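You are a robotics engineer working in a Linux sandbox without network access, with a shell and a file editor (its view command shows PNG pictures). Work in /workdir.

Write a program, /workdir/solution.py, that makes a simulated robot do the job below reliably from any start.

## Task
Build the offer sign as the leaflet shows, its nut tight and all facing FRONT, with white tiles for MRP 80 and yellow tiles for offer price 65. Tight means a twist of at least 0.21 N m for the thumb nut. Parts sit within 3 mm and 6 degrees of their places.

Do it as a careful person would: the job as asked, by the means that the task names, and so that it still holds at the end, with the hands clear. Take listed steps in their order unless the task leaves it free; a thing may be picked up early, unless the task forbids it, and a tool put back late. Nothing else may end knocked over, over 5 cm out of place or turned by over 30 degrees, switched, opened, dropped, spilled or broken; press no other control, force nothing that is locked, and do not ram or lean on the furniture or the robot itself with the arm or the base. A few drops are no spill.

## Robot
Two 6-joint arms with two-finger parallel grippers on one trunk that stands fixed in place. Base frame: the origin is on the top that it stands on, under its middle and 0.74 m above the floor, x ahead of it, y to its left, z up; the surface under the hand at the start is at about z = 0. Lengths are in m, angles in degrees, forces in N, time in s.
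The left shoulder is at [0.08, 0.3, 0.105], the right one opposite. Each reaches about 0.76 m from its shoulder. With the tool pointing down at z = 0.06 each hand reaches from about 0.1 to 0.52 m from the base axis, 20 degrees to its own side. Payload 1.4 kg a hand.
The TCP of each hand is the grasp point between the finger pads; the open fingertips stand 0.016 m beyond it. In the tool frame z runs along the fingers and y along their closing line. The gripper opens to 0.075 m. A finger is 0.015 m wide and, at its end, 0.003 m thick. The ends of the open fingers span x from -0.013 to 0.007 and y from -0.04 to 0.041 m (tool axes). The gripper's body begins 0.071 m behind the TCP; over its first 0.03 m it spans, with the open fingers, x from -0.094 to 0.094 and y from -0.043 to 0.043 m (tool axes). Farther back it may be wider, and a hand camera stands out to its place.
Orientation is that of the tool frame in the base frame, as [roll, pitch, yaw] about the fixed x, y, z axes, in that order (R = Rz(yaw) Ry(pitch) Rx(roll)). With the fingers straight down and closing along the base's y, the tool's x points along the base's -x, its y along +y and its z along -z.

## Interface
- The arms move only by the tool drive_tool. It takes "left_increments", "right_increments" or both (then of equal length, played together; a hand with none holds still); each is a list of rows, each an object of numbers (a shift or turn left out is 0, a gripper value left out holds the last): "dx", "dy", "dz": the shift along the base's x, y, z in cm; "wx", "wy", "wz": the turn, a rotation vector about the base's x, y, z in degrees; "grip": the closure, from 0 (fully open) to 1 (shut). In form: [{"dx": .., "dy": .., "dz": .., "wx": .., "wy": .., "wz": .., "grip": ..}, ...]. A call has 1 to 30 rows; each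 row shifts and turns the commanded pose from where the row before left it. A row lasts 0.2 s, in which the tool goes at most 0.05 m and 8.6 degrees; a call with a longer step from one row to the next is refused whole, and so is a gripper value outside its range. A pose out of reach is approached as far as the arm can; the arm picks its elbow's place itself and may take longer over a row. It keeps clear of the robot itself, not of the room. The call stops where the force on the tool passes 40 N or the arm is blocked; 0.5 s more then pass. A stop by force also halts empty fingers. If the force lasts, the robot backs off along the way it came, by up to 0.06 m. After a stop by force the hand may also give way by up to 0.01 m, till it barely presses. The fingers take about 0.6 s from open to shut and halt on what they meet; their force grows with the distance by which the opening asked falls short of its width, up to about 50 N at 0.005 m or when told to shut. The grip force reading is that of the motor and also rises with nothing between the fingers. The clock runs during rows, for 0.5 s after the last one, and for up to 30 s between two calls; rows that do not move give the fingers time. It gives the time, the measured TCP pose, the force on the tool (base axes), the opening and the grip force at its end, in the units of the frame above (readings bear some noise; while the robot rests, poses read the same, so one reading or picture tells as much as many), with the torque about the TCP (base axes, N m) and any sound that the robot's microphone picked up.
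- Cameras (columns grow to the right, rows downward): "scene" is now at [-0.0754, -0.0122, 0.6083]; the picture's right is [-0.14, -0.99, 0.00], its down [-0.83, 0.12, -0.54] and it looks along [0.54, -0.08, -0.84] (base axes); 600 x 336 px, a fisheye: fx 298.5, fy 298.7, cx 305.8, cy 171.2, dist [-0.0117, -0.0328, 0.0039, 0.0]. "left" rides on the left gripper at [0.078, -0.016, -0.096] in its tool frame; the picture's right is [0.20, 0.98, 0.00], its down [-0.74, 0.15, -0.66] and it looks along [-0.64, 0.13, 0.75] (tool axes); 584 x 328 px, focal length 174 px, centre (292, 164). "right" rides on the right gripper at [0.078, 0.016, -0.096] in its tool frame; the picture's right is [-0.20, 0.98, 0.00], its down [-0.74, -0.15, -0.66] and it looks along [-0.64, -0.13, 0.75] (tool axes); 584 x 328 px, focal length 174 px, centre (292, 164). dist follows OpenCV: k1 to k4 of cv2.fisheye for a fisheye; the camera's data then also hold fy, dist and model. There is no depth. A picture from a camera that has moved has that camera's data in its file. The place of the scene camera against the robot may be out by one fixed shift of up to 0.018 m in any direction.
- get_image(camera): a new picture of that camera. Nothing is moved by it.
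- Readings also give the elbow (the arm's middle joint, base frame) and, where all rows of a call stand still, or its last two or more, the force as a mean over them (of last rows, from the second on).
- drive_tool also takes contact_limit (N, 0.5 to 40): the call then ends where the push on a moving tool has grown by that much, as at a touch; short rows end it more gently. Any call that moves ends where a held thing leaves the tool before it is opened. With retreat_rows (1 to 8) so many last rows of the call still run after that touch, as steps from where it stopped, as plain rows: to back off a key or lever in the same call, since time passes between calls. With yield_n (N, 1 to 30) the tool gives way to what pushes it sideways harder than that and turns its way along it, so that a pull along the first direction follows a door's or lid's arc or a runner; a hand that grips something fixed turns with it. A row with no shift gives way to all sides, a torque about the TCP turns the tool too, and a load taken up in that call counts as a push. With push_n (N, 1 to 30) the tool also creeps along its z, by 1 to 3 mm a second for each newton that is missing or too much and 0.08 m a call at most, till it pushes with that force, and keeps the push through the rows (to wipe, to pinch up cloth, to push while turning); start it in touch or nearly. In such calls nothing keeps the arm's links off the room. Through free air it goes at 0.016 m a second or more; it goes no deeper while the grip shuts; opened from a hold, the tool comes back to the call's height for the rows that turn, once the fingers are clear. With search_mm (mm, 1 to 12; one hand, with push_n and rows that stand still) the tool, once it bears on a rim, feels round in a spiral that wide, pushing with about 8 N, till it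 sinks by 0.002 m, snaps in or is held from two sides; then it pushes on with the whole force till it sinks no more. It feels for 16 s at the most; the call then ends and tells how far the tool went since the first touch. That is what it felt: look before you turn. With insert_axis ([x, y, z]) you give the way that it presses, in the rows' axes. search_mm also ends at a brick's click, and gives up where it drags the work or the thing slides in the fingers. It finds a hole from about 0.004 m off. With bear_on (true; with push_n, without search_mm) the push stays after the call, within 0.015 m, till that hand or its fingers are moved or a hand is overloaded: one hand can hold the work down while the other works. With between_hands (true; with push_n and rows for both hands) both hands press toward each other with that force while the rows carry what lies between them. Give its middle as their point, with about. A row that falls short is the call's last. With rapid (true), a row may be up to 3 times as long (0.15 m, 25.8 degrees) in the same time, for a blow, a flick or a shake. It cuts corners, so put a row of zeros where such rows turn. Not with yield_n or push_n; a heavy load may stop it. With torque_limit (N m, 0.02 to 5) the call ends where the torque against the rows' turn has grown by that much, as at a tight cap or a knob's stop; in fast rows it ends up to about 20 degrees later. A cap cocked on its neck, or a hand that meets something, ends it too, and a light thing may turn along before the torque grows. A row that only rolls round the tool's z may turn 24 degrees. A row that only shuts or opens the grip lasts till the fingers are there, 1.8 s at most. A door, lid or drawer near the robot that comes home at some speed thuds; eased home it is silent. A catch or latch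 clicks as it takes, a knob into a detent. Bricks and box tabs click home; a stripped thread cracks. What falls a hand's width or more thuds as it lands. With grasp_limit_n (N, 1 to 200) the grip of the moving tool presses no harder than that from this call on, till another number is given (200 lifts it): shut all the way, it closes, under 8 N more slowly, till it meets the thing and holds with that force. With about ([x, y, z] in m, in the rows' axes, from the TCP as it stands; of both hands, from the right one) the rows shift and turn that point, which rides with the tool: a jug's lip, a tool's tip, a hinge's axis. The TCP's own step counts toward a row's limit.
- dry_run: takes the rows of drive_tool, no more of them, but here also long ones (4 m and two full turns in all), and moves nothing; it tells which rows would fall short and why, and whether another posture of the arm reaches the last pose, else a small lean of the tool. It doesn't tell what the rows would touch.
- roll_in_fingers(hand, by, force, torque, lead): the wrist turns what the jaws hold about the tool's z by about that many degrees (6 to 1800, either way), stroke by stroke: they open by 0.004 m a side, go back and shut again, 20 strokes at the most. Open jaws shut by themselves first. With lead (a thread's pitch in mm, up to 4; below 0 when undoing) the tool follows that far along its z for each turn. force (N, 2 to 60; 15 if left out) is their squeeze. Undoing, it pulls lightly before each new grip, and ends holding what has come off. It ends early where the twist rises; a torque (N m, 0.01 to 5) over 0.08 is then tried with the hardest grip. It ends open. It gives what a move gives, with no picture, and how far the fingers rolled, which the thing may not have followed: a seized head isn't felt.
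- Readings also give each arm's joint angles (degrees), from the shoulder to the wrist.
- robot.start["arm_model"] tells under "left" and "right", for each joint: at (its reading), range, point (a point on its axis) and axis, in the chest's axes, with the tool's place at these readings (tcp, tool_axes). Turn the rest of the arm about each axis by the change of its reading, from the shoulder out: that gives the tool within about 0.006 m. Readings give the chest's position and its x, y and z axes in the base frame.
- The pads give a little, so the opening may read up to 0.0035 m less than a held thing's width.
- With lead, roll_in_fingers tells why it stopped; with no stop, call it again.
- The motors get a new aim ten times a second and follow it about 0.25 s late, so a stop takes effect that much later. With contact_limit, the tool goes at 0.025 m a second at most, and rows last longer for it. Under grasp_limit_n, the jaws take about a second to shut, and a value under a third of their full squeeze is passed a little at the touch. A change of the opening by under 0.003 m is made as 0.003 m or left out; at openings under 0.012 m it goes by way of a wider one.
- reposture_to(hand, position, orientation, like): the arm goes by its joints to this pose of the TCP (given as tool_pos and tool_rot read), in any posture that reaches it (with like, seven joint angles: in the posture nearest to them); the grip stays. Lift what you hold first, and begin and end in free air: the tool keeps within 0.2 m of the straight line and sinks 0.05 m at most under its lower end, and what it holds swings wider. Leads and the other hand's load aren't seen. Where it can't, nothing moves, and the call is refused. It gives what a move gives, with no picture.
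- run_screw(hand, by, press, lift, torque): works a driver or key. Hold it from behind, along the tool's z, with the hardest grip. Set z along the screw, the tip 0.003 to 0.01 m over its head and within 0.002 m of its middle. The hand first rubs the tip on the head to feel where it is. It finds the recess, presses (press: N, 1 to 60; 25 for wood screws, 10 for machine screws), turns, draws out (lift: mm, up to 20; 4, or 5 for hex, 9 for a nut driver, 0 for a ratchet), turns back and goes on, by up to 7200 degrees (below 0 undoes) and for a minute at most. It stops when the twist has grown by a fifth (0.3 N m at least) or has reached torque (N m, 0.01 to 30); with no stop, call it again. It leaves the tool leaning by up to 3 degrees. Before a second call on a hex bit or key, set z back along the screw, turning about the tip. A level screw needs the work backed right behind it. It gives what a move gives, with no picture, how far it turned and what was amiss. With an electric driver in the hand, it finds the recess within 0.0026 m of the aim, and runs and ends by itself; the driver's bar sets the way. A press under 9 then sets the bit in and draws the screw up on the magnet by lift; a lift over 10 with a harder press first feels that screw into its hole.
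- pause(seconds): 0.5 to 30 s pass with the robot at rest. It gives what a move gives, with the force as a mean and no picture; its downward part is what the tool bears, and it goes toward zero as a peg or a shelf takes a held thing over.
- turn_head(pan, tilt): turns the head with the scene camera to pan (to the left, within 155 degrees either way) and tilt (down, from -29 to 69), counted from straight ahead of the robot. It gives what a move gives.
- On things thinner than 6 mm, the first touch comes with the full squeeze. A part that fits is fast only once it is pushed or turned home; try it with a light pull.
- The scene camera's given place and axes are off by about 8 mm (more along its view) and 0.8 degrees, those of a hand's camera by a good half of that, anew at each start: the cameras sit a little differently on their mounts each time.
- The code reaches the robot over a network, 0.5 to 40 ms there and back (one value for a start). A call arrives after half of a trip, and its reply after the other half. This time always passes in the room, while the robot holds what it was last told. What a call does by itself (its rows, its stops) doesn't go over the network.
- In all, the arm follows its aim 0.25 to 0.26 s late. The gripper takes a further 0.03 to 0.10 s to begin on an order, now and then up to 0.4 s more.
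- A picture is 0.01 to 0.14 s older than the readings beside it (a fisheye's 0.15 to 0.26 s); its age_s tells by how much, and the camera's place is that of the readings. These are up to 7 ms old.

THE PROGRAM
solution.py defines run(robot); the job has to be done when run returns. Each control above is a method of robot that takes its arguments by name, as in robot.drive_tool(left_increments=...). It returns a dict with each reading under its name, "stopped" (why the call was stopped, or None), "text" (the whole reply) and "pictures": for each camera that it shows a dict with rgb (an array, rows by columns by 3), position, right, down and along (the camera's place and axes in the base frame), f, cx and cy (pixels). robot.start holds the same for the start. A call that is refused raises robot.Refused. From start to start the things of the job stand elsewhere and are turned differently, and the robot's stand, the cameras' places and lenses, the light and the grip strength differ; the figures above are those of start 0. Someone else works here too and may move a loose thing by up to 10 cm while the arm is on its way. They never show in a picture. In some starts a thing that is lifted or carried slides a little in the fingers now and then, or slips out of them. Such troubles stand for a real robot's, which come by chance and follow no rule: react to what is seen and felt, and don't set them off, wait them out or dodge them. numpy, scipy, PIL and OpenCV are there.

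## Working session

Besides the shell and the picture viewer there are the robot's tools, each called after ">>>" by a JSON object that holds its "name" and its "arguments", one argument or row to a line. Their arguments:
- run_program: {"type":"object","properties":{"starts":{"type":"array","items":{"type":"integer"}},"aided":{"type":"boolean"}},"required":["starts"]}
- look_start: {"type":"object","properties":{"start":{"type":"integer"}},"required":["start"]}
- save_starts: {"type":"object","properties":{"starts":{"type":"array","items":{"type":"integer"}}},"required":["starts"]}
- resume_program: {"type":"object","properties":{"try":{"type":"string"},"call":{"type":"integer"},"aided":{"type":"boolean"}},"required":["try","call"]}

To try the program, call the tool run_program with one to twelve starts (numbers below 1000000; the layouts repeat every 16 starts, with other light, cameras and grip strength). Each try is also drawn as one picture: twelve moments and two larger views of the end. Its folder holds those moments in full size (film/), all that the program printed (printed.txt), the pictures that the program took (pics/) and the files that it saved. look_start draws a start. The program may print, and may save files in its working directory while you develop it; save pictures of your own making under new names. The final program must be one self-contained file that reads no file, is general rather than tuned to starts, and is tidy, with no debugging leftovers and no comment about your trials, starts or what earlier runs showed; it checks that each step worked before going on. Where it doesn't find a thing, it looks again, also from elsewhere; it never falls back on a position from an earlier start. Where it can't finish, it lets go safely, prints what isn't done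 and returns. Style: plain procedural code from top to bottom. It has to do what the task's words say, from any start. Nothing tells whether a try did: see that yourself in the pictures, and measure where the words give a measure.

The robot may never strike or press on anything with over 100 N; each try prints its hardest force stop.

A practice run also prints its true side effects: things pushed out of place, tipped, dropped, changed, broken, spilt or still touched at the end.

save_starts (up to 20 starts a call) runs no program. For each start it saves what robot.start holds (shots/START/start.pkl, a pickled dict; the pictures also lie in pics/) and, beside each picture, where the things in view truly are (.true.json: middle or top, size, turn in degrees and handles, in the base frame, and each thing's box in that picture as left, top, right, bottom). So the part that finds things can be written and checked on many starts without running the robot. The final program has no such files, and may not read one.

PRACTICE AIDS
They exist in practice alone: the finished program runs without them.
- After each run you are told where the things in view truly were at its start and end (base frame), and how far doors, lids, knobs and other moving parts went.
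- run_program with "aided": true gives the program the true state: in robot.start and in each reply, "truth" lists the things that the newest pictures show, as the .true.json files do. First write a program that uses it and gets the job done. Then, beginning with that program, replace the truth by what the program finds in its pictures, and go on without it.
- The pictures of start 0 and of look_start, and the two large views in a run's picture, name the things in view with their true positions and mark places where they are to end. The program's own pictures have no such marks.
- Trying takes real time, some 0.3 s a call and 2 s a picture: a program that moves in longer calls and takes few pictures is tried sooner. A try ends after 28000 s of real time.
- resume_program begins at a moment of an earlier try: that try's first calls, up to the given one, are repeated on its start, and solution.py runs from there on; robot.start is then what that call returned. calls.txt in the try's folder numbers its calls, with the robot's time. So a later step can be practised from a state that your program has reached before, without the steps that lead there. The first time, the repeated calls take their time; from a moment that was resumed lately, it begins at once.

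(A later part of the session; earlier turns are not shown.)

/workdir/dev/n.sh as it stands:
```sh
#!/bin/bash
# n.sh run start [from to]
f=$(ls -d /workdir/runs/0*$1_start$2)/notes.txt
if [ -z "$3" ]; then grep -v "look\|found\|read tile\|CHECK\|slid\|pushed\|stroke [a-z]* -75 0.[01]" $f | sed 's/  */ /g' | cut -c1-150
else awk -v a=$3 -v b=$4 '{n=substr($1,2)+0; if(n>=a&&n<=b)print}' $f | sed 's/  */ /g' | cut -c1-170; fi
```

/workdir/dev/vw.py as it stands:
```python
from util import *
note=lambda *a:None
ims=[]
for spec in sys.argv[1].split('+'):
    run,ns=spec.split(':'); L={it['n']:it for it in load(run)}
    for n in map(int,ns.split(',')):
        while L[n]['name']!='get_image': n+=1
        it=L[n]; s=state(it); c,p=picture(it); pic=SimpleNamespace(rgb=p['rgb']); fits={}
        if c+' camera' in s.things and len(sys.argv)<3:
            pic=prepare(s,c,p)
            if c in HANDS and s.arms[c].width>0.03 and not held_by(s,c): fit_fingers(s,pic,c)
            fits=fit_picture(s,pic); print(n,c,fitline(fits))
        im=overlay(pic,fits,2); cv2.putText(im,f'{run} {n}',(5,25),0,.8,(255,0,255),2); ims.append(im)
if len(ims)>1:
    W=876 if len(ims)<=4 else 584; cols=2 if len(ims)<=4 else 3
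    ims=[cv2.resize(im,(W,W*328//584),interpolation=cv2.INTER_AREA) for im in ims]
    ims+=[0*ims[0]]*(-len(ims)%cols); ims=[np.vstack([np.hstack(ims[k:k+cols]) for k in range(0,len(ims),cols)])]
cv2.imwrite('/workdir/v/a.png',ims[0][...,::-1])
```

```bash
cd /workdir/dev && ./n.sh 36 89 | head -90
```

```text
#37 67s rail front 1 0.891 0
#39 81s site 998 [210.1 -66. 0. 0. 0. 101.3] 2.49 5.11 ['nut']
#39 86s site 1037 [ 203.6 -106.7 0. 0. 0. -83.4] 2.73 4.01 ['nut']
#39 89s PUSH right [ -46.7 72. 21.1 -15.7 -4.2 -149.3] [ 5.1 -26.2 0. -0. 0. 22. ]
#61 105s foot foot err [-1.1 -2.9 0. 0.6] [-0.5 1.5 0. -0. -0. -2.7]
#64 110s PUSH left [ 65.9 -67.6 21.5 0. 24. 0. ] [-5.1 26.2 -0. 0. 0. 22. ]
#86 126s foot foot err [-1.7 -2. 0.1 0.2] [ 1.7 1.2 0. 0. -0. 0.9]
#90 130s PUSH right [ 50. -71.8 20. -0. -0. -150. ] [-5.1 26.2 0. -0. -0. 22. ]
#109 143s foot foot err [-1.7 -2.7 0.1 0.4] [-0.3 -0.8 0. 0. -0. -3.8]
#112 149s PUSH right [ 50. -71.8 20. -0. -0. -150. ] [-5.1 26.2 0. 0. -0. 22. ]
#135 163s foot foot err [-1.8 -3. 0.1 -0. ] [ 0. 2. 0. 0. -0. -0.4]
#138 169s PICK rail right 1 [ 0. 0. 22.5 0. 0. 180. ]
#143 173s moved rail [ -30.8 -43.1 -0.3 -0.1 -0.2 -178.6]
#143 173s SETBACK something has been moved 
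#151 181s rail front 1 0.969 0
#153 186s site 135 [ 272.5 -125.3 0. -0. -0. -101. ] 2.03 4.88 ['rail', 'nut']
#153 188s site 2 [ 203.6 -106.7 0. -0. -0. -101. ] 2.15 3.35 ['rail', 'nut']
#153 191s PICK rail right 0.785 [ 0. 0. 22.5 0. 0. 180. ]
#170 201s SETBACK the fingers don't get round the rail 
#176 214s site 116 [ 228.4 -78.2 0. -0. -0. -101. ] 2.09 5.01 ['rail', 'nut']
#176 216s site 21 [ 225.7 -124.3 0. -0. -0. -101. ] 2.12 3.47 ['rail', 'nut']
#176 218s PICK rail right 0.757 [ 0. 0. 22.5 0. 0. 180. ]
#193 228s SETBACK the fingers don't get round the rail 
#198 237s site 123 [ 257.1 -108. 0. -0. -0. -101. ] 2.05 4.28 ['rail', 'nut']
#198 241s site 214 [ 203.3 -112.7 0. -0. -0. -101. ] 2.16 3.38 ['rail', 'nut']
#198 242s PICK rail right 0.749 [ 0. 0. 22.5 0. 0. 180. ]
#208 250s lifted right F=[-0. 0.4 -5.3] T=[-0.02, -0.09, 0.0] w=27.8
#218 266s set down rail err [-2.4 -4.1 0. 0.5]
#221 281s PICK nut left 1 [ 0. 0. 19.5 0. 0. -45. ]
#232 290s lifted left F=[-0. 0.9 -4.1] T=[-0.1, 0.05, -0.03] w=30.0
#241 295s set down nut err [-2.6 -2.6 -0. -0. ]
#245 299s SLIDE right [ 0. 0. 82. 32.8 -13.6 131.7] [ 203.3 -112.7 0.1 0. 0. -100.9]
#280 318s foot foot err [-1.9 -3.5 -0. -0.6] [ 3.7 -4.7 -0.1 0. -0. 0.3]
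#283 323s site 0 [ 198. -115.5 -0. -0. 0. -100.6] 0 1.37 []
#283 324s PICK column right 1 [ 0. 0. 58. 27.4 -27.4 86.9]
#292 330s lifted right F=[-1.6 0.6 -5. ] T=[0.07, -0.1, 0.05] w=23.4
#313 349s lined column [ 0.1 -0.7 0.2 -0.5 -0.9 -0.2] err [-2.1 -2.9 0.1 -0. ]
#320 353s lined column [ 0.3 -0.6 -0. -0.4 -1. -0.1] err [-2. -3.1 -0. -0. ]
#329 358s lined column [ 0.1 0.1 0.6 -0.3 -1.1 -0. ] err [-2.3 -4.1 0.6 -0. ]
#330 358s dip right [-0.3 0.2 -5.5 -1. -2.5 -0. ] F=[-0.6 -2. -1.8] T=[0.1, -0.02, -0.01] w=23.4
#332 360s lower right -14.4 [ 0.8 0.1 -15.6 -0.1 -0.4 -0.1] F=[0.4 3.7 3.6] T=[-0.13, 0.03, -0.03] w=23.4
#333 361s lower right -24.6 [ 0.7 0.3 -24.9 -0.1 -0.5 -0.1] F=[0.6 3.6 3.7] T=[-0.1, 0.07, -0.03] w=23.4
#334 362s lower right -49.9 [ 0.2 -0.2 -50.3 -0.1 -0.1 -0. ] F=[3. 2. 3.4] T=[-0.1, 0.06, -0.07] w=23.4
#335 362s lower right -75.3 [ -0.2 -0.5 -75.2 -0.1 0. 0.1] F=[3.2 2.5 2.9] T=[-0.11, 0.04, -0.06] w=23.4
#336 363s lower right -100 [ -0.3 0.2 -99.8 0.1 0. -0. ] F=[3.4 2.1 2.8] T=[-0.06, 0.14, 0.09] w=23.4
#337 364s lower right -123 [ -1.2 0.2 -119.3 0.1 0.2 0. ] F=[ 0.4 -1.2 5.6] T=[-0.32, 0.1, 0.04] w=23.4
#343 367s placed column [-0.1 0.1 0.5 -0. -0.2 0. ] err [-2. -3.5 0.5 -0. ]
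#348 371s PICK rail right 0.953 [ 0. 0. 22.5 0. 0. 180. ]
#359 376s lifted right F=[-1.1 0. -4.9] T=[0.05, -0.1, 0.02] w=27.8
#372 395s lined rail [-0.1 0. -1.6 -0.6 -0.6 0. ] err [-2.1 -3.9 0.4 -0.3]
#377 398s lined rail [-0.2 0. -1.4 -0.6 -0.6 -0. ] err [-2.1 -3.8 0.6 -0.3]
#378 400s dip right [-0.3 0.1 -5.8 -1.1 -1.7 0.1] F=[-2. -3.7 -3.6] T=[0.07, -0.05, -0.01] w=27.8
#380 402s lower right -14.8 [ -1.7 0.1 -17.6 -0.3 -0.6 0.1] F=[4.4 3.8 1.9] T=[-0.02, 0.08, 0.06] w=27.8
#381 403s lower right -26.6 [ -1.7 0. -28.6 -0.2 -0.6 0.1] F=[4.1 4.3 1.7] T=[0.03, 0.11, 0.07] w=27.8
#382 404s lower right -53 [ 0. -0.4 -50.1 0. -0.1 0.1] F=[3.6 4.1 5. ] T=[-0.11, 0.13, 0.06] w=27.8
#388 407s placed rail [ 0.3 -0.4 -0.1 -0.1 -0. 0.2] err [-1.5 -3.1 -0.1 -0.2]
#393 412s PICK nut left 1 [ 0. 0. 19.5 -28.8 5.7 155.1]
#394 416s SETBACK the left arm finds no clear way 
#395 419s PICK nut left 1 [ 0. 0. 19.5 -28.8 5.7 155.1]
#409 432s lifted left F=[ 0.1 0. -4. ] T=[-0.09, 0.06, 0.07] w=30.6
#430 451s lined nut [ 0.8 -0.9 -0.3 -0.1 -0.6 1.6] err [-1.8 -2.9 0.7 -0. ]
#433 453s lined nut [ 0.6 -0.9 -0.1 0.1 -0.9 2.2] err [-1.8 -3.7 -0.1 -0. ]
#438 455s lined nut [ 0.7 -0.8 0.3 0.1 -0.9 2.4] err [-1.6 -2.8 0.3 -0. ]
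#443 458s lined nut [-0. 0.6 1.4 0.6 -1.1 2.9] err [-2.1 -3.3 0.4 -0. ]
#447 461s dip left [ 0.3 0.4 -3.5 0.3 -0.1 2.2] F=[-0.8 5.6 -1. ] T=[-0.04, 0.0, 0.0] w=30.4
#449 464s lower left -12 [-0.5 -0.1 -8.1 0.3 0.1 0.2] F=[-0.7 -8.9 5.1] T=[0.18, 0.12, 0.09] w=30.4
#455 467s placed nut [-0.1 -0.2 1.2 0.2 -0.1 -0. ] err [-1.9 -3.3 1.2 -0. ]
#591 613s stroke right 25 0.33 F=[-3. -4.5 -5.8] T=[-0.02, 0.1, 0.33] w=30.2 5.84 1.39
#599 616s stroke right 32 0.53 F=[-4.3 -5.1 -0.1] T=[-0.09, 0.06, 0.53] w=30.8 6.99 1.99
#608 625s nut nut [ -0.1 -0.2 120.3 0.2 -0.1 -0. ] [ 0.6 -1. 86.2 0.1 -0. 0.2] err [-2.1 -3.3 0.3 -0. ]
#611 628s PICK tile 2 right 1 [ 0. 0. 53. 11. -0. 179.7]
#622 634s lifted right F=[-0.4 -0.8 -3.9] T=[-0.03, -0.06, 0.02] w=11.0
#635 648s lined tile 2 [-0.2 0.1 -0.2 0.2 -0.1 -0.2] err [-2.2 -3.2 -0.1 -0.5]
#637 650s lined tile 2 [-0.3 0.1 -0.2 0.2 -0.1 -0.2] err [-2.2 -3.2 -0.1 -0.5]
#640 652s dip right [-0. -0.2 -7.3 -0.3 -1.4 -0.2] F=[-2. -3.8 -1.8] T=[-0.02, 0.0, 0.01] w=11.0
#642 656s lower right -16.3 [ -0.1 -0.1 -16.2 0.1 -0. -0. ] F=[3.3 6. 4.9] T=[-0.12, 0.02, -0.06] w=11.0
#648 659s placed tile 2 [ 0. 0.1 -0.2 -0.2 0.1 0.1] err [-2.2 -3.5 -0.1 -0.2]
#653 664s PICK tile 0 right 1 [ 0. 0. 53. 21.9 -0. 178.7]
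#666 671s lifted right F=[ 0.2 0.1 -4. ] T=[0.04, -0.05, 0.02] w=11.0
#679 686s lined tile 0 [-0.2 -0.2 -1. 0.1 -0.3 0.7] err [-2. -2.6 0.1 0.4]
#681 687s lined tile 0 [-0.2 -0.2 -1. 0.1 -0.3 0.7] err [-2.1 -2.6 0.1 0.4]
#682 689s dip right [ 0.1 -0.3 -5.5 -0.4 -1.3 0.7] F=[-2.4 -3.4 -1.5] T=[0.0, 0.01, -0.03] w=11.0
#684 691s lower right -14.5 [ 0.2 0.9 -16.5 -0.1 -0.5 0.1] F=[2.2 5.3 3.9] T=[-0.14, 0.0, 0.06] w=11.0
#690 694s placed tile 0 [-0. 0.2 -0.3 -0.3 0.1 -0.1] err [-2.5 -3.8 -0.2 -0.4]
#695 698s PICK tile 4 right 0.888 [ 0. 0. 53. 11. -0. 179.7]
#706 704s lifted right F=[ 0.3 -0.1 -4. ] T=[0.0, -0.07, 0.05] w=11.0
#718 717s lined tile 4 [-0.2 -0.1 -0.4 -0.3 -0.4 0.5] err [-2.5 -3.1 -0.3 0.3]
#720 719s lined tile 4 [-0.2 -0. -0.4 -0.3 -0.4 0.5] err [-2.5 -3. -0.3 0.3]
#721 720s dip right [-0.1 0.1 -5.4 -1.2 -2. 0.4] F=[-2. -2.1 -1.8] T=[0.04, 0.02, -0.02] w=11.0
#723 722s lower right -14.2 [ -0.2 0.8 -13.6 0.1 -0.2 -0.1] F=[2.8 2.6 3.4] T=[-0.03, 0.12, 0.09] w=11.0
```

```bash
cd /workdir && cat src/j_plan.py src/l_hold.py
```

```text
from i_move import *
# ---------------------------------------------------------------- room to move

AMPLE = 0.04  # a clearance beyond this counts for nothing more
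ARM_BERTH = 0.025  # extra room that one arm leaves the other
PARKED = {hand: np.array([30 * SIDE[hand], -10, 80, 65, 0, 0]) * DEG for hand in HANDS}


def skin(solids, spacing):
    """Points spread over the surfaces of the solids."""
    points = []
    for body in solids:
        for a, b, c in body.corners[ConvexHull(body.corners).simplices]:
            count = int(3 * max(np.linalg.norm(b - a), np.linalg.norm(c - a), np.linalg.norm(c - b)) / spacing) + 1
            u, v = np.tril_indices(count + 1)
            points.append(a + np.outer(count - u, b - a) / count + np.outer(v, c - a) / count)
    corners = [body.corners for body in solids]
    points, kept = np.vstack(corners + points), []
    while len(points):
        kept.append(points[0])
        points = points[np.linalg.norm(points - points[0], axis=1) > 0.75 * spacing]
    return np.array(kept)


FINGER_SKIN = np.vstack([FINGER_TIP, skin(FINGERS[1].solids, 0.012)])
HAND_SKINS = {hand: skin([BODY] + CAMERA_SOLIDS[hand], 0.016) for hand in HANDS}
LINK_SKINS = [skin(solids, spacing) for solids, spacing in zip(LINK_SOLIDS, (0.05, 0.045, 0.028, 0.03))]
LINK_SKINS[0] = LINK_SKINS[0][LINK_SKINS[0][:, 2] > 0.05]  # the shoulder itself can't give way
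PEAKS = {"header": np.linspace([-0.132, 0, HEADER_HEIGHT], [0.132, 0, HEADER_HEIGHT], 14), "foot": ROD_TOP * Z[None]}
LINK_CORES = [[cylinder(0.036, 0, 0.3)], *LINK_SOLIDS[1:]]  # met with the peaks, which could pass between a skin's points
PART_SKINS = {kind: skin(part.solids, 0.014) for kind, part in MODELS.items()}


def skin_of(s, name):
    return apply(pose_of(s, name), PART_SKINS[s.things[name].kind])


def clearance(s, bodies, points, table=True):
    """Distance of each point from the bodies, the clutter and, unless it is left out, the table top."""
    flat = points.reshape(-1, 3)
    room = np.minimum(flat[:, 2], AMPLE) if table else np.full(len(flat), AMPLE)
    if s.clutter is not None:
        cells = (flat - np.r_[GRID[0, 0], 0]) / (2 * CELL)
        room = np.minimum(room, ndimage.map_coordinates(s.clutter, cells.T, order=1, mode="nearest"))
    x, y, z = np.ascontiguousarray(flat.T)
    for name, pose, solids in bodies:
        corners, berth = apply(pose, np.vstack([body.corners for body in solids])), ARM_BERTH * name.startswith(HANDS)
        low, high = corners.min(0) - AMPLE - berth, corners.max(0) + AMPLE + berth
        near = np.flatnonzero((z < high[2]) & (z > low[2]) & (y < high[1]) & (y > low[1]) & (x < high[0]) & (x > low[0]))
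        if len(near):
            room[near] = np.minimum(room[near], -depth_in(solids, apply(inverse(pose), flat[near])) - berth)
    return room.reshape(points.shape[:-1])


def obstacles(s, hands, without=()):
    """All bodies but these hands' own, what they hold, and the parts named."""
    skipped = list(without) + [name for hand in hands for name in riders_of(s, hand)]
    return [body for body in all_bodies(s) if not body[0].startswith(tuple(hands)) and body[0] not in skipped]


def arm_room(s, hand, q, width, bodies, load=None, leeway=0.0):
    """Least clearance of the arm and its load at each row of motor angles; the fingertips' counts for `leeway` more."""
    arm = s.arms[hand]
    poses = base_error(hand, arm.errors) @ np.array(links(hand, np.nan_to_num(q + joint_errors(hand, arm, q))))
    finger = FINGER_SKIN + [0, width / 2, 0]
    points = np.vstack([finger, finger * [1, -1, 1], HAND_SKINS[hand]])
    grip = apply(poses[4], points)
    room = (clearance(s, bodies, grip) + leeway * ramp(points[:, 2], -0.015, 0.005)).min(-1)
    limbs = np.concatenate([apply(pose, link) for pose, link in zip(poses, LINK_SKINS)], -2)
    room = np.minimum(room, clearance(s, [body for body in bodies if body[0] not in ("base", "unknown")], limbs).min(-1))
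    peaks = [apply(pose, PEAKS[name]) for name, pose, _ in bodies if name in PEAKS]
    for pose, solids in zip(poses, LINK_CORES) if peaks else ():
        room = np.minimum(room, -depth_in(solids, apply(inverse(pose), np.vstack(peaks))).max(-1))
    if load is not None:
        load = apply(poses[4], load)
        room = np.minimum(room, clearance(s, bodies, load).min(-1))
        grip = np.concatenate([grip, load], -2)
    own = -depth_in(LINK_SOLIDS[0], apply(inverse(poses[0]), grip)).max(-1) + 0.005
    outward = apply(turn(2, -np.nan_to_num(q[..., 0])) @ inverse(BASE[hand]) @ poses[3], np.zeros(3))[..., 0]
    return np.where((joint_room(q) < -0.2 * DEG) | (outward < 0.05), -1, np.minimum(room, own))


def load_of(s, hand):
    """Points on all that the hand carries, in the tool's frame, or None."""
    points = [apply(relative(s, name, hand)[0], PART_SKINS[s.things[name].kind]) for name in riders_of(s, hand)]
    return np.vstack(points) if points else None


def within_reach(s, hand, poses, pivot=np.zeros(3)):
    """Motor angles for tool poses; where the wrist can't bend far enough, the tool leans about the pivot instead."""
    q = motor_angles(s, hand, poses)
    for _ in range(10):
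        excess = np.nan_to_num(np.maximum(q[..., 3] - JOINT_HIGH[3] + 0.1 * DEG, 0))
        if excess.max() < 0.1 * DEG:
            break
        centre = shift(*np.moveaxis(apply(poses, pivot), -1, 0)) @ turn(2, np.nan_to_num(q[..., 0]))
        poses = centre @ turn(1, -0.7 * excess) @ inverse(centre) @ poses
        q = motor_angles(s, hand, poses)
    return q


def leg_is_clear(s, hand, a, b, trip):
    """Whether the straight way between two sets of angles is clear; near the trip's ends less room will do."""
    q = np.linspace(a, b, int(np.abs(b - a).max() / (2.5 * DEG)) + 2)
    needed = np.min([0.7 * room + 0.03 * trip.berth * np.abs(q - end).max(1) / DEG for end, room in trip.ends], 0)
    needed = np.minimum(needed, trip.berth)
    return all((arm_room(s, hand, q[k::3], s.arms[hand].width, trip.bodies, trip.load) > needed[k::3]).all()
               for k in range(min(3, len(q))))


def waypoints(s, hand, start, goal, trip):
    """Clear postures to pass through: first those straight above the ends, then random ones along the way."""
    above = within_reach(s, hand, raised(true_pose(s, hand, start), np.array([0.04, 0.09])))
    above = np.vstack([above, within_reach(s, hand, raised(true_pose(s, hand, goal), np.array([0.04, 0.09])))])
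    mix, size = s.random.uniform(-0.1, 1.1, (400, 1)).clip(0, 1), s.random.uniform(0.1, 1.5, (400, 1))
    vias = start + mix * (goal - start) + size * s.random.normal([0, -25, -25, 0, 0, 0], [8, 8, 12, 14, 8, 15], (400, 6)) * DEG
    vias = np.clip(vias, JOINT_LOW + 2 * DEG, JOINT_HIGH - 2 * DEG)
    vias = vias[np.argsort(np.linalg.norm(vias - start, axis=1) + np.linalg.norm(vias - goal, axis=1))]
    vias = vias[arm_room(s, hand, vias, s.arms[hand].width, trip.bodies, trip.load) > trip.berth + 0.002]
    return list(above[joint_room(above) > -0.2 * DEG]) + list(vias[::max(1, len(vias) // 50)])


def route(s, hand, goal, trip):
    """Motor angles that lead to the goal within the trip's berth, by way of up to two postures; None if there are none."""
    start, outs, ins = s.arms[hand].q, [], []
    if leg_is_clear(s, hand, start, goal, trip):
        return [goal]
    for via in waypoints(s, hand, start, goal, trip):
        leaves, arrives = (leg_is_clear(s, hand, end, via, trip) for end in (start, goal))
        if leaves and arrives:
            return [via, via, goal]
        pairs = [(via, other) for other in ins[:2] + ins[2:][-2:]] * leaves
        pairs += [(other, via) for other in outs[:2] + outs[2:][-2:]] * arrives
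        for first, second in pairs:
            if leg_is_clear(s, hand, first, second, trip):
                return [first, first, second, second, goal]
        outs, ins = outs + [via] * leaves, ins + [via] * arrives
    return None


def try_travel(s, hand, goal, pace=1.0):
    """Goes to the motor angles by the widest way, the slower the narrower it is; tells whether there is one."""
    ends, trip = np.array([s.arms[hand].q, goal]), SimpleNamespace(bodies=obstacles(s, [hand]), load=load_of(s, hand))
    rooms = arm_room(s, hand, ends, s.arms[hand].width, trip.bodies, trip.load)
    trip.ends = list(zip(ends, np.minimum(rooms, rooms / 0.7) - 0.001))
    for trip.berth in (0.02, 0.014, 0.011, 0.009, 0.007) if rooms[1] > -0.005 else ():
        path = route(s, hand, goal, trip)
        if path is not None:
            follow_freely(s, hand, path, pace=np.clip(min(trip.berth, rooms[1]) / 0.02, 0.4, pace))
            return True
    return False


def travel(s, hand, goal, pace=1.0):
    if not try_travel(s, hand, goal, pace):
        raise Setback(f"the {hand} arm finds no clear way")


def line_to(s, hand, goal, pivot=np.zeros(3), **options):
    """Takes the tool along a straight line to the goal."""
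    start = pose_of(s, hand)
    twist = to_twist(inverse(start) @ goal)
    count = int(max(np.linalg.norm(twist[:3]) / 0.008, np.linalg.norm(twist[3:]) / (4 * DEG))) + 1
    poses = np.array([start @ from_twist(twist * k / count) for k in range(1, count + 1)])
    follow(s, hand, within_reach(s, hand, poses, pivot), **options)


def park(s, *hands):
    for hand in hands:
        if np.abs(s.arms[hand].q - PARKED[hand]).max() > 4 * DEG:
            travel(s, hand, PARKED[hand])


def viewpoints(s, hand, spots, weigh, keep_clear=()):
    """Worth and motor angles of postures in which the hand's camera sees the spots; `weigh` rates the lines of sight."""
    def angles(low, high):
        return s.random.uniform(low, high, 14000) * DEG

    arm, mount, middle = s.arms[hand], s.things[hand + " camera"].pose, spots.mean(0)
    azimuth = np.arctan2(*(middle - BASE[hand][:3, 3])[1::-1])
    eyes = (turn(2, azimuth + angles(-60, 60)) @ turn(1, angles(-75, 25)) @ turn(0, angles(-40, 40))
            @ turn(2, angles(-110, 110)) @ DOWN @ mount)
    sight = (eyes @ turn(0, angles(-5, 28)) @ turn(1, angles(-45, 45)))[:, :3, 2]
    distance = s.random.uniform(0.11, 0.4, len(eyes))
    eyes[:, :3, 3] = middle - distance[:, None] * sight
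    q, seen = motor_angles(s, hand, eyes @ inverse(mount)), apply(inverse(eyes), spots)
    worth = weigh(sight) * (joint_room(q) > 4 * DEG) * (np.abs(q[:, 4]) < 42 * DEG) / (distance + 0.08)
    q, eyes, seen, worth = (values[worth > 0] for values in (q, eyes, seen, worth))
    shows = (np.abs(seen[..., 0]) < 1.4 * seen[..., 2]) & (np.abs(seen[..., 1]) < 0.85 * seen[..., 2])
    for pose, solids in [(np.eye(4), [BODY])] + [(finger_offset(s, hand, side), FINGERS[side].solids) for side in FINGERS]:
        shows &= ~hides(solids, (inverse(pose) @ mount)[:3, 3], apply(inverse(pose) @ mount, seen), 3 * MM)
    bodies, views = obstacles(s, [hand]), []
    for _, pose, solids in bodies:
        if depth_in(solids, apply(inverse(pose), middle)) > -0.25:
            shows &= ~hides(solids, (inverse(pose) @ eyes)[:, None, :3, 3], apply(inverse(pose), spots), -1 * MM)
    worth *= shows.mean(1) ** 2 / (1 + 0.06 * np.linalg.norm(q - arm.q, axis=1))
    ranked = np.argsort(-worth)[:(worth > 0).sum()]
    while len(ranked) and len(views) < 6:
        batch, ranked = ranked[:100], ranked[100:]
        clear = batch[arm_room(s, hand, q[batch], arm.width, bodies + list(keep_clear)) > 0.028]
        views += [(worth[k], hand, q[k]) for k in clear]
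    return views


def go_to_view(s, hands, spots, weigh, keep_clear=()):
    """Brings the camera of one of the hands to where it sees the spots best; gives that hand, or None."""
    views = [view for hand in hands for view in viewpoints(s, hand, spots, weigh, keep_clear)]
    return next((hand for _, hand, goal in sorted(views, key=lambda view: -view[0])[:5] if try_travel(s, hand, goal)), None)
from k_seek import *
# ---------------------------------------------------------------- taking hold of parts
# A hold is the tool's pose in the part's frame. The pads lie on upright faces, and the tool may lean along them.
# Holds in one row of a table differ only by a spin that leaves a round part as it is.

RIMS = {"table": 0.0, "foot": ROD_TOP, "rail": RAIL_HEIGHT, "rack": RACK_TOP, "stand": STAND_TOP}


def hold_table(kind, width, opening, spots, most_lean, turns, spins=1):
    """The holds of a kind of part, but for those in which the hand would touch the part or what it stands on."""
    solids, finger = MODELS[kind].solids, FINGER_SKIN + [0, opening / 2, 0]
    top, holds, dislikes, hovers = max(body.corners[:, 2].max() for body in solids), [], [], []
    for x, z in spots:
        for lean in np.arange(-most_lean, most_lean + 1, 7) * DEG:
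            hold = shift(x, 0, z) @ turn(1, lean) @ DOWN
            points = apply(hold, np.vstack([finger, HAND_SKINS["left"]]))
            if depth_in(solids, points).max() < -0.006 and points[:, 2].min() > 0.001:
                for yaw in np.arange(turns) / turns * 2 * np.pi:
                    holds.append(turn(2, yaw + np.arange(spins) / spins * 2 * np.pi) @ hold)
                    dislikes.append(0.5 * abs(lean) + 3 * abs(x))
                    hovers.append(max(top + 0.028 - z, 0.04) + 0.02)
    return SimpleNamespace(width=width, opening=opening, holds=np.array(holds), dislike=np.array(dislikes),
                           hover=np.array(hovers))


def lying_holds():
    """The holds of a column on its side, by either end. Those that lean far along it can stand it up."""
    spins = turn(2, np.arange(16) * np.pi / 8)
    spins = np.vstack([spins, raised(turn(0, np.pi), COLUMN_HEIGHT) @ spins])
    holds = np.array([spins @ shift(0.007, 0, z) @ turn(1, lean * DEG) @ DOWN @ turn(2, roll)
                      for z in (0.035, 0.047, 0.059) for lean in (48, 56, 64, 77, 90) for roll in (0, np.pi)])
    return SimpleNamespace(width=0.026, opening=0.044, holds=holds, dislike=20 * (0.059 - holds[:, 0, 2, 3]),
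                           hover=np.full(len(holds), 0.06))


HOLDS = {
    "foot": hold_table("foot", 0.008, 0.04, [(0, 0.082)], 28, 24),
    "column": hold_table("column", 0.026, 0.052, [(0, 0.045), (0, 0.058)], 35, 1, 16),
    "rail": hold_table("rail", 0.028, 0.052, [(0, 0.0225)], 35, 2),
    "nut": hold_table("nut", 0.031, 0.055, [(0, 0.0195)], 21, 1, 16),
    "white": hold_table("white", 0.012, 0.034, [(0, 0.044), (0, 0.053)], 42, 2),
    "header": hold_table("header", 0.008, 0.04, [(x, z) for x in (0, -0.05) for z in (0.095, 0.108, 0.12)], 42, 2),
}
HOLDS["yellow"], HOLDS["lying column"] = HOLDS["white"], lying_holds()
END_HOLDS = {"rail": hold_table("rail", 0.028, 0.052, [(x, 0.0225) for x in (-0.1, -0.05, 0.05, 0.1)], 35, 2)}
DRAG_HOLDS = {"foot": HOLDS["foot"], "rail": hold_table("rail", 0.028, 0.052, [(-0.06, 0.0225), (0.06, 0.0225)], 35, 2)}


def station(s, parent, place):
    """A place for a part on a parent: its pose, and how far it has to go straight up from there to be free."""
    return SimpleNamespace(pose=pose_of(s, parent) @ place, draw=max(RIMS[parent] - place[2, 3], 0) + 0.004)


def station_of(s, name):
    return station(s, s.things[name].parent, s.things[name].pose)


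def joint_margin(q):
    """1 is plenty of room in all joints, 0 none."""
    return np.minimum(joint_room(q) / (6 * DEG) + 0.1, 1)


def clear_margin(s, hand, name, end, kind, at, bodies):
    """The hand's clearance as it comes down open, shuts and lifts; 1 is plenty, 0 none."""
    tools, hovers = end.pose @ kind.holds[at], kind.hover[at[0]]
    heights = np.array([0 * hovers, 0.3 * hovers, 0.6 * hovers, hovers])
    q = within_reach(s, hand, raised(tools, heights))
    coming = arm_room(s, hand, q, kind.opening, bodies + [(name, end.pose, s.things[name].model.solids)], leeway=0.008)
    q = within_reach(s, hand, raised(tools, np.array([[0], [0.5], [1]]) * (end.draw + 0.012)))
    leaving = arm_room(s, hand, q, kind.width, bodies, leeway=0.008)
    return (np.minimum(coming.min(0) - 0.002, leaving.min(0)) - 0.001) / 0.007


def best_carry(s, name, start, goal, least=0.0, kind=None):
    """The hand and the holds at both ends that leave most margin; None if none leaves `least`."""
    kind, ends, best = kind or HOLDS["lying column" if lies(start.pose) else s.things[name].kind], (start, goal), None
    bodies = obstacles(s, HANDS, [name] + riders_of(s, name))
    for hand in HANDS:
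        q = np.array([[motor_angles(s, hand, raised(end.pose @ kind.holds, height)) for height in (0, end.draw)] for end in ends])
        margins, unchecked = joint_margin(q).min(1), np.ones(q[:, 0].shape[:-1], bool)
        dislike = kind.dislike[:, None] + np.nan_to_num(np.abs(q[:, 0, ..., 4:]) @ [0.15, 0.06])
        dislike += sum(np.linalg.norm((end.pose - BASE[hand])[:2, 3]) for end in ends)
        while True:
            worth = np.where(margins > least, margins - dislike, -np.inf)
            rows = np.argsort(-worth.max(-1).min(0))[:5]
            spins = np.argsort(-worth[:, rows], axis=-1)[..., :3]
            row, (first, last), top = rows[0], spins[:, 0, 0], worth[:, rows[0]].max(-1).min()
            if top <= (best.worth if best else -np.inf):
                break
            if not unchecked[[0, 1], row, [first, last]].any():
                best = SimpleNamespace(worth=top, margin=margins[[0, 1], row, [first, last]].min(), hand=hand,
                                       kind=kind, hold=kind.holds[row, first], last_hold=kind.holds[row, last],
                                       hover=kind.hover[row])
                break
            for k, end in enumerate(ends):
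                at = np.repeat(rows, spins.shape[-1]), spins[k].ravel()
                room = clear_margin(s, hand, name, end, kind, at, bodies)
                margins[k][at], unchecked[k][at] = np.minimum(margins[k][at], room), False
    return best


def look_before_grasp(s, hand, name, first):
    """Makes sure that the part is still there. One in a holder can only lean, so from close by it need not show."""
    loose = parent_of(s, name) == "table"
    for lean in (1, 4):
        loosen(s, name, spread_of(0, 0, 0, lean * (first and name not in LOOSE), 0, 0))
        pic = look(s, hand)
        if pic.doubtful and look(s, "scene").moved:
            raise Setback("something has been moved")
        fit = pic.fits[name]
        if fit is None or fits_well(fit) or not loose and (fit.share > 0.25 or not first):
            return
    if loose and not riders_of(s, name):
        forget(s, name)
    raise Setback(f"the {name} doesn't show where it was")


def approach(s, name, hand, hold, hover, opening):
    """Brings the open fingers round a part."""
    def tool(height):
        return raised(pose_of(s, name) @ hold, height)

    park(s, OTHER[hand])
    set_opening(s, hand, opening)
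    travel(s, hand, within_reach(s, hand, tool(hover)))
    for k, height in enumerate((0.014, 0.002)):
        look_before_grasp(s, hand, name, k == 0)
        line_to(s, hand, tool(height), pace=0.6, rest=2)
    if settle(s, hand, tool(0), np.eye(4), spread_of(1.2, 0.9, 1, 1.5, 2, 1.5)) > 3:
        raise Setback(f"the fingers don't get round the {name}")


def grasp(s, name, hand, force=200):
    kind = HOLDS[s.things[name].kind]
    set_opening(s, hand, 0, grasp_limit_n=force)
    if abs(s.arms[hand].width + 0.001 - kind.width) > 0.003:
        note("missed", hand, s)
        set_opening(s, hand, kind.opening)
        loosen(s, name, spread_of(4, 4, 1, 2, 2, 5))
        raise Setback(f"the fingers didn't close on the {name}")


def allow_for_slide(s, name, distance, angle):
    """A held part may have slid along the pads by so many millimetres and degrees."""
    loosen(s, name, spread_of(distance, 0.1, distance, 0.04, angle, 0.04), inverse(s.things[name].pose))


def pick(s, name, carry):
    """Takes a part and lifts it free. The pads centre it between them and lay its faces along them."""
    hand, start = carry.hand, station_of(s, name)
    note("PICK", name, hand, carry.margin, carry.hold @ DOWN)
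    approach(s, name, hand, carry.hold, carry.hover, carry.kind.opening)
    grasp(s, name, hand)
    offset = to_twist(inverse(pose_of(s, hand)) @ pose_of(s, name) @ carry.hold) * [1, 0, 1, 0, 1, 0]
    enter(s, name, hand, from_twist(offset) @ inverse(carry.last_hold), np.zeros(6), s.things[name].kind)
    loosen(s, name, spread_of(1.5, 0.3, 1.5, 0.4, 1.5, 0.4), carry.last_hold)
    line_to(s, hand, raised(pose_of(s, hand), start.draw + 0.02), pace=0.4, rest=2)
    note("lifted", hand, s)


def move_part(s, name, pose, **options):
    """Takes a held part along a straight line to the pose."""
    thing = s.things[name]
    line_to(s, thing.parent, pose @ inverse(thing.pose), thing.pose[:3, 3], **options)


def carry_to(s, name, pose):
    thing = s.things[name]
    travel(s, thing.parent, within_reach(s, thing.parent, pose @ inverse(thing.pose), thing.pose[:3, 3]), pace=0.7)


def let_go(s, name, parent, place, spread):
    """Lets the part come to rest between the barely opened fingers, enters it at its place and draws the hand up."""
    thing = s.things[name]
    hand = thing.parent
    relax(s, hand)
    set_opening(s, hand, HOLDS[thing.kind].width + 0.005)
    set_opening(s, hand, HOLDS[thing.kind].opening)
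    enter(s, name, parent, place, spread, thing.kind)
    tool = pose_of(s, hand)
    line_to(s, hand, raised(tool, max(skin_of(s, name)[:, 2].max() + 0.035 - tool[2, 3], 0.04)), pace=0.6, rest=2)


def set_down(s, name, spot):
    """Stands a held part on the table."""
    hand = parent_of(s, name)
    carry_to(s, name, raised(spot, 0.025))
    allow_for_slide(s, name, 2, 3)
    look(s, hand)
    move_part(s, name, raised(spot, -0.003), pace=0.25, rest=3)
    let_go(s, name, "table", on_table(pose_of(s, name)), table_spread(name, spot, 3, 2))
    look(s, hand)
    note("set down", name, s)


def free_spots(s, name, keep_clear=()):
    """Poses on the table, in random order, where the head has seen room all round the part."""
    x, y, yaw = s.random.uniform([0.1, -0.42, -np.pi], [0.52, 0.42, np.pi], (1500, 3)).T
    poses = shift(x, y, 0) @ turn(2, yaw)
    if lies(pose_of(s, name)):
        poses[::3] = poses[::3] @ LYING
    points = apply(poses, PART_SKINS[s.things[name].kind][::2])
    room = clearance(s, obstacles(s, HANDS, [name]) + list(keep_clear), points, table=False).min(-1)
    cells = ((points[..., :2] - GRID[0, 0]) / (2 * CELL)).T
    room = np.minimum(room, 2 * CELL * ndimage.map_coordinates(ndimage.distance_transform_edt(s.seen), cells).min(0) + 0.02)
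    return poses[room > min(0.035, 0.7 * room.max())]


def put_down(s, name):
    """Stands a held part on the nearest free spot that the hand reaches with the hold it has."""
    check_table(s)
    thing, spots = s.things[name], free_spots(s, name)
    q = motor_angles(s, thing.parent, spots @ inverse(thing.pose))
    room = arm_room(s, thing.parent, q, HOLDS[thing.kind].opening, obstacles(s, [thing.parent]), leeway=0.008)
    margins = np.minimum(joint_margin(q), room / 0.015)
    if margins.max() < 0.3:
        raise Setback(f"there is no spot to put the {name} down")
    set_down(s, name, spots[np.argmax(margins - np.linalg.norm((spots - pose_of(s, name))[:, :2, 3], axis=1))])


def needs_detour(s, name, goal):
    """Whether a part would get to its goal much more easily from another spot on the table."""
    direct = best_carry(s, name, station_of(s, name), goal)
    least = direct.margin + 0.35 if direct else 0
    return least < 0.85 and best_carry(s, name, goal, goal, least) is not None


def set_aside(s, name, later, goal, keep_clear=()):
    """Moves a part to a free spot from which it can be carried to its goal, as things will stand `later`."""
    start, spots, best = station_of(s, name), free_spots(s, name, keep_clear), None
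    kind = None if best_carry(s, name, start, start, 0.3) else END_HOLDS.get(name)
    way = sum(np.linalg.norm((spots - end.pose)[:, :2, 3], axis=1) for end in (start, goal))
    for spot in spots[np.argsort(way)][:80]:
        between, least = station(s, "table", spot), best[0] if best else 0.1
        second = best_carry(later, name, between, goal, least)
        first = second and best_carry(s, name, start, between, least, kind)
        if first:
            best = min(first.margin, second.margin), first, spot
            if best[0] > 0.8:
                break
    if best is None:
        raise Setback(f"there is no spot to set the {name} aside")
    pick(s, name, best[1])
    set_down(s, name, best[2])
```

```bash
cd /workdir/dev && python lg.py 36/89 150 172 260 | cut -c1-260; cat ../src/i_move.py
```

```text
150 r 11 [  41.    218.4  -228.57    4.38   26.67   30.58] p [ 379.  -244.2   83.8] q [ 11.46   5.25 108.08  49.15   5.25   8.55] F [ 0.1 -0.6  2.4]  
152 r 0  p [ 379.1 -244.5   84.1] q [ 11.4    5.25 108.01  49.21   5.23   8.49] F [ 0.5 -0.2  0. ]  
153 r 11 [ -44.31 -215.35  228.31   -4.23  -26.53  -31.43] p [ 339.7 -460.9  308.4] q [-29.9   -9.83  78.97  65.47   0.17   0.56] F [ 0.5  0.9 -3.5]  
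154 r 1 [0 0 0 0 0 0] p [ 339.5 -460.8  308.8] q [-29.9   -9.82  78.85  65.57   0.17   0.56] F [ 1.   0.9 -2.4]  
155 r 0  p [ 339.8 -460.6  308.6] q [-29.82  -9.82  78.9   65.52   0.22   0.62] F [-0.2  0.  -0.6]  
156 r 25 [  13.4   214.15 -235.2   -20.32   47.88  112.26] p [ 354.  -249.9   79.6] q [ 17.05   7.4  106.82  63.81  -1.11 -70.61] F [ 0.4 -0.5  2.9]  
158 r 8 [ -1.52   1.88 -45.11   0.01  -0.03   0.44] p [ 352.1 -248.9   37.4] q [ 17.36   9.65 114.17  54.43  -1.08 -70.71] F [ 1.2 -0.3  5.6]  
160 r 4 [ -0.01  -0.01 -12.19  -0.     0.    -0.  ] p [ 352.2 -248.8   36.7] q [ 17.68   9.69 114.37  54.16  -0.54 -70.7 ] F [ 3.2  1.2 14. ]  
161 r 3 [ 0.18 -1.6  -1.71 -0.3   0.42 -0.63] p [ 352.2 -249.3   36.5] q [ 17.64   9.72 114.4   54.13  -0.45 -70.64] F [ 0.1  1.  14.1]  
162 r 3 [-0.46  0.06 -1.13  0.09  0.15 -0.1 ] p [ 352.2 -249.1   36.4] q [ 17.67   9.74 114.4   54.11  -0.45 -70.61] F [ 0.8  0.8 15.1]  
163 r 3 [-0.52  0.22 -1.14  0.02  0.14  0.  ] p [ 352.1 -249.1   36.3] q [ 17.73   9.77 114.41  54.11  -0.35 -70.55] F [ 0.1  0.2 15.2]  
164 r 3 [-0.54  0.35 -1.13  0.02  0.14  0.  ] p [ 352.1 -249.1   36.2] q [ 17.73   9.76 114.44  54.08  -0.35 -70.65] F [-1.   0.4 16. ]  
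165 r 3 [-0.5   0.2  -1.11  0.08  0.14  0.1 ] p [ 352.  -249.2   36.3] q [ 17.72   9.74 114.44  54.1   -0.35 -70.56] F [ 1.1  1.4 17.2]  
166 r 3 [-0.52  0.14 -1.08  0.08  0.15 -0.1 ] p [ 351.9 -248.9   36.2] q [ 17.78   9.75 114.46  54.08  -0.35 -70.5 ] F [ 1.   1.2 17.9]  
167 r 3 [-0.55  0.22 -1.13 -0.02  0.13  0.  ] p [ 351.9 -248.9   36.1] q [ 17.78   9.75 114.47  54.06  -0.35 -70.5 ] F [-0.3  0.4 18.1]  
168 r 3 [-0.53  0.2  -1.12  0.08  0.15  0.  ] p [ 351.9 -248.8   36. ] q [ 17.8    9.77 114.48  54.04  -0.35 -70.49] F [-0.3  0.8 18.4]  
169 r 3 [-0.54  0.2  -1.12  0.05  0.14  0.  ] p [ 351.8 -248.8   36. ] q [ 17.86   9.77 114.5   54.05  -0.25 -70.53] F [ 0.5  0.9 19.3]  
170 r 3 [-0.56  0.25 -1.12 -0.    0.14  0.1 ] p [ 352.  -249.1   35.7] q [ 17.79   9.81 114.52  53.99  -0.26 -70.59] F [-1.1  0.4 19.3]  
171 l 1 [0 0 0 0 0 0] p [337.9 461.6 304.4] q [ 30.38 -10.5   80.52  64.68   0.39  -0.01] F [ 1.3 -0.2  1. ]  
172 r 7 [ 3.92  1.27 68.09  0.76 -2.34  0.  ] p [ 348.8 -245.8   63.3] q [ 17.85   8.15 109.71  61.16  -1.56 -70.53] F [-0.3  0.3 -4.3]  
from h_find import *
# ---------------------------------------------------------------- driving the arms
# The joints stick till the command leads them by STICTION, so each command is given that lead.

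ROW_SHIFT, ROW_TURN = 0.04, 7.5 * DEG


def take_reading(s, reading):
    s.reading = reading
    for hand, arm in s.arms.items():
        q = backward(hand, read_pose(reading, hand))
        if np.abs(q - arm.q).max() > 0.08 * DEG:
            allow_for_move(s, hand, np.abs(q - arm.q).max())
            arm.slack = np.clip(arm.slack + (q - arm.q) / (0.2 * DEG), -1, 1)
        arm.q, arm.width = q, reading[hand + "_width"]


def rows_through(hand, aims, pace=1.0):
    """Rows for drive_tool that lead through the joint angles, each within a row's limits."""
    rows = []
    for a, b in zip(aims, aims[1:]):
        poses = forward(hand, np.linspace(a, b, 9))
        far = np.linalg.norm(np.diff(poses[:, :3, 3], axis=0), axis=1).max() / ROW_SHIFT
        turned = Rotation.from_matrix(poses[1:, :3, :3] @ inverse(poses[:-1, :3, :3])).magnitude().max() / ROW_TURN
        poses = forward(hand, np.linspace(a, b, int(8 * max(far, turned, np.abs(b - a).max() / 8 / ROW_TURN) / pace) + 2))
        shifts = 100 * np.diff(poses[:, :3, 3], axis=0)
        turns = Rotation.from_matrix(poses[1:, :3, :3] @ inverse(poses[:-1, :3, :3])).as_rotvec(degrees=True)
        rows += [dict(zip(("dx", "dy", "dz", "wx", "wy", "wz"), row)) for row in np.c_[shifts, turns].tolist()]
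    return rows


def drive(s, hand, aims, pace=1.0, rest=1, retries=2, **options):
    """Commands the joint angles one after the other. Where the wrist meets its end, it goes on from there."""
    arm, load = s.arms[hand], held_by(s, hand)
    aims = np.array([arm.aim] + [np.clip(aim, JOINT_LOW - 0.5 * DEG, JOINT_HIGH + 0.5 * DEG) for aim in aims])
    rows = rows_through(hand, aims, pace) + [{} for _ in range(rest)]
    for first in range(0, len(rows), 30):
        take_reading(s, s.robot.drive_tool(**{hand + "_increments": rows[first:first + 30]}, **options))
        trouble = s.reading["stopped"] or ("out of reach" in s.reading["text"] and "out of reach")
        if s.reading["stopped"]:
            for each in s.arms.values():
                each.aim = each.q.copy()
        elif trouble:
            arm.aim = arm.q + arm.sticks.mean(0)
        if load and arm.width < 0.003:
            forget(s, load)
            raise Setback(f"the {load} slipped out")
        if "joint 4 at its end" in s.reading["text"] and arm.q[3] > 0 and retries and not s.reading["stopped"]:
            arm.aim[3] = JOINT_HIGH[3] + 1.5 * DEG
            gaps = np.linalg.norm(aims - arm.q, axis=1)
            leg = np.argmin(gaps[:-1] + gaps[1:] - np.linalg.norm(np.diff(aims, axis=0), axis=1))
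            return drive(s, hand, aims[leg + 1:], pace, rest, retries - 1, **options)
        if trouble:
            raise Setback(f"the {hand} arm stopped: {trouble}")
    arm.aim = aims[-1]


def set_opening(s, hand, opening, **options):
    take_reading(s, s.robot.drive_tool(**{hand + "_increments": [{"grip": float(1 - opening / OPEN)}]}, **options))


def relax(s, hand):
    """Takes the command back to where the arm is, so that it no longer presses on anything."""
    arm = s.arms[hand]
    drive(s, hand, [arm.q + arm.sticks.mean(0)], pace=0.3)


def with_lead(arm, path):
    """Commands that bring the sticking joints along the path."""
    if np.isnan(path).any():
        raise Setback("a pose is out of reach")
    aims, at, lead = [], arm.q, arm.aim - arm.q
    for q in path:
        moves = np.abs(q - at) > 0.1 * DEG
        lead = np.where(moves, np.where(q > at, arm.sticks[1], arm.sticks[0]), lead)
        at = np.where(moves, q, at)
        aims.append(at + lead)
    return aims


def adjust_sticks(arm, change):
    """Corrects the leads that the joints need either way, as far as their friction can account for."""
    low, high = arm.sticks + change
    middle = np.clip((low + high) / 2, -1.3 * STICTION, 1.3 * STICTION)
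    arm.sticks = middle + np.outer((-1, 1), np.clip((high - low) / 2, 0.5 * STICTION, 1.4 * STICTION))


JOINT_SETS = np.array(list(np.ndindex(*[2] * 6)), bool)[1:]


def settle(s, hand, goal, point, tolerance, tries=10):
    """Brings a frame that rides on the tool to the goal, within a tolerance for each of its six freedoms.

    No joint can be set finer than about a tenth of a degree, so each try moves as few of them as it can.
    """
    arm, extra = s.arms[hand], np.zeros(6)
    for attempt in range(tries + 1):
        error = to_twist(inverse(pose_of(s, hand) @ point) @ goal) / tolerance
        if np.abs(error).max() < 1 or attempt == tries:
            return np.abs(error).max()
        slope = adjoint(inverse(point)) @ joint_twists(hand, arm.q) / tolerance[:, None]
        options = []
        for joints in JOINT_SETS:
            part, step = slope[:, joints], np.zeros(6)
            step[joints] = np.linalg.solve(part.T @ part + np.eye(joints.sum()) / (4 * DEG) ** 2, part.T @ error)
            step = np.clip(arm.q + step, JOINT_LOW, JOINT_HIGH + 0.3 * DEG) - arm.q
            scatter = (slope ** 2) @ (joints * (0.12 * DEG) ** 2)
            options.append((((error - slope @ step) ** 2 + scatter).sum() + 0.02 * joints.sum(), step))
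        step = min(options, key=lambda option: option[0])[1]
        before, way = arm.q, (step > 0).astype(int)
        lead = np.where(step != 0, arm.sticks[way, range(6)] + extra * (extra * step > 0), arm.sticks.mean(0))
        drive(s, hand, [arm.q + step + lead], rest=2)
        moved = (arm.q - before) * np.sign(step) > 0.13 * DEG
        surprise = moved * np.clip(arm.aim - arm.q - arm.sticks[way, range(6)], -0.6 * DEG, 0.6 * DEG)
        adjust_sticks(arm, surprise * np.where(np.arange(2)[:, None] == way, 0.55, 0.15))
        extra = np.where(moved, 0, extra * (extra * step > 0) + 0.12 * DEG * np.sign(step))


def follow(s, hand, path, **options):
    drive(s, hand, with_lead(s.arms[hand], path), **options)


def pin_command(s, hand):
    """Stops and long runs of rows leave it unsure where the command lies; a move on the spot sets it anew."""
    aim = np.clip(s.arms[hand].q, JOINT_LOW, JOINT_HIGH)
    pose = forward(hand, aim)
    angles = Rotation.from_matrix(pose[:3, :3]).as_euler("xyz", degrees=True)
    with suppress(s.robot.Refused):
        take_reading(s, s.robot.reposture_to(hand=hand, position=pose[:3, 3].tolist(), orientation=angles.tolist(),
                                             like=s.reading[hand + "_joint angles"]))
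        s.arms[hand].aim = aim


def follow_freely(s, hand, path, **options):
    """A move through free air; where the joints come to rest also tells what lead they need."""
    arm = s.arms[hand]
    pin_command(s, hand)
    last = path[-1] - ([arm.q] + list(path))[-2]
    follow(s, hand, path, rest=2, **options)
    surprise = (np.abs(last) > DEG) * (arm.aim - arm.q - arm.sticks[1 * (last > 0), range(6)])
    adjust_sticks(arm, 0.5 * np.clip(surprise, -DEG, DEG))
```

```bash
cd /workdir/dev && ./n.sh 36 89 136 208 | grep -v "^#1[0-3][0-5] " | head -40; python vw.py 36/89:157,159,180,182
```

```text
#138 167s look scene rack:0.96 stan:0.89 foot:0.90 rail:1.00 nut:1.00 colu:1.00
#138 169s PICK rail right 1 [ 0. 0. 22.5 0. 0. 180. ]
#142 172s look right foot:0.89 rail:0.00! rack:0.70 colu:0.83 t0:0.61 t1:0.48 t3:0.71 t4:0.80
#143 173s moved rail [ -30.8 -43.1 -0.3 -0.1 -0.2 -178.6]
#143 173s look scene rack:1.00 stan:0.95 foot:0.91 rail:0.93 nut:1.00 colu:1.00
#143 173s SETBACK something has been moved 
#147 176s look scene rack:0.94 stan:0.92 foot:0.92 rail:0.90 nut:1.00 colu:1.00
#148 177s look scene rack:0.94 stan:0.92 foot:0.91 rail:0.91 nut:1.00 colu:1.00
#151 181s look right foot:1.00 rail:1.00 rack:0.94 t3:0.82 t4:0.77 t5:0.89
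#151 181s rail front 1 0.969 0
#153 186s site 135 [ 272.5 -125.3 0. -0. -0. -101. ] 2.03 4.88 ['rail', 'nut']
#153 188s site 2 [ 203.6 -106.7 0. -0. -0. -101. ] 2.15 3.35 ['rail', 'nut']
#153 191s PICK rail right 0.785 [ 0. 0. 22.5 0. 0. 180. ]
#157 194s look right foot:0.96 rail:0.95 rack:0.57 colu:1.00 t0:0.62 t1:0.35! t3:0.89 t4:1.00
#159 196s look right foot:0.71 rail:0.93 rack:0.72 colu:0.89 t0:0.61 t1:0.00! t3:0.93 t4:1.00
#170 201s SETBACK the fingers don't get round the rail 
#175 204s look scene rack:0.96 stan:0.89 foot:0.92 rail:0.92 nut:1.00 colu:1.00
#176 207s look scene rack:0.94 stan:0.90 foot:0.90 rail:0.92 nut:1.00 colu:1.00
#176 214s site 116 [ 228.4 -78.2 0. -0. -0. -101. ] 2.09 5.01 ['rail', 'nut']
#176 216s site 21 [ 225.7 -124.3 0. -0. -0. -101. ] 2.12 3.47 ['rail', 'nut']
#176 218s PICK rail right 0.757 [ 0. 0. 22.5 0. 0. 180. ]
#180 222s look right foot:0.93 rail:0.95 rack:0.86 colu:1.00 t0:0.61 t1:0.00! t3:0.89 t4:1.00
#182 224s look right foot:0.71 rail:0.92 rack:0.70 colu:0.89 t0:0.58 t1:0.08! t3:0.94 t4:1.00
#193 228s SETBACK the fingers don't get round the rail 
#197 231s look scene rack:0.94 stan:0.89 foot:0.93 rail:0.92 nut:1.00 colu:1.00
#198 233s look scene rack:0.94 stan:0.90 foot:0.91 rail:0.92 nut:1.00 colu:1.00
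#198 237s site 123 [ 257.1 -108. 0. -0. -0. -101. ] 2.05 4.28 ['rail', 'nut']
#198 241s site 214 [ 203.3 -112.7 0. -0. -0. -101. ] 2.16 3.38 ['rail', 'nut']
#198 242s PICK rail right 0.749 [ 0. 0. 22.5 0. 0. 180. ]
#202 246s look right foot:1.00 rail:0.94 rack:0.77 colu:0.97 t0:0.58 t1:0.20! t3:0.94 t4:1.00
#204 247s look right rail:0.86 rack:0.71 colu:0.88 t0:0.52 t3:0.93 t4:1.00
#208 250s lifted right F=[-0. 0.4 -5.3] T=[-0.02, -0.09, 0.0] w=27.8
157 right foot:0.96 rail:0.95 rack:0.57 colu:1.00 t0:0.62 t1:0.35! t3:0.89 t4:1.00
159 right foot:0.71 rail:0.93 rack:0.72 colu:0.89 t0:0.61 t1:0.00! t3:0.93 t4:1.00
180 right foot:0.93 rail:0.95 rack:0.86 colu:1.00 t0:0.61 t1:0.00! t3:0.89 t4:1.00
182 right foot:0.71 rail:0.92 rack:0.70 colu:0.89 t0:0.58 t1:0.08! t3:0.94 t4:1.00
```

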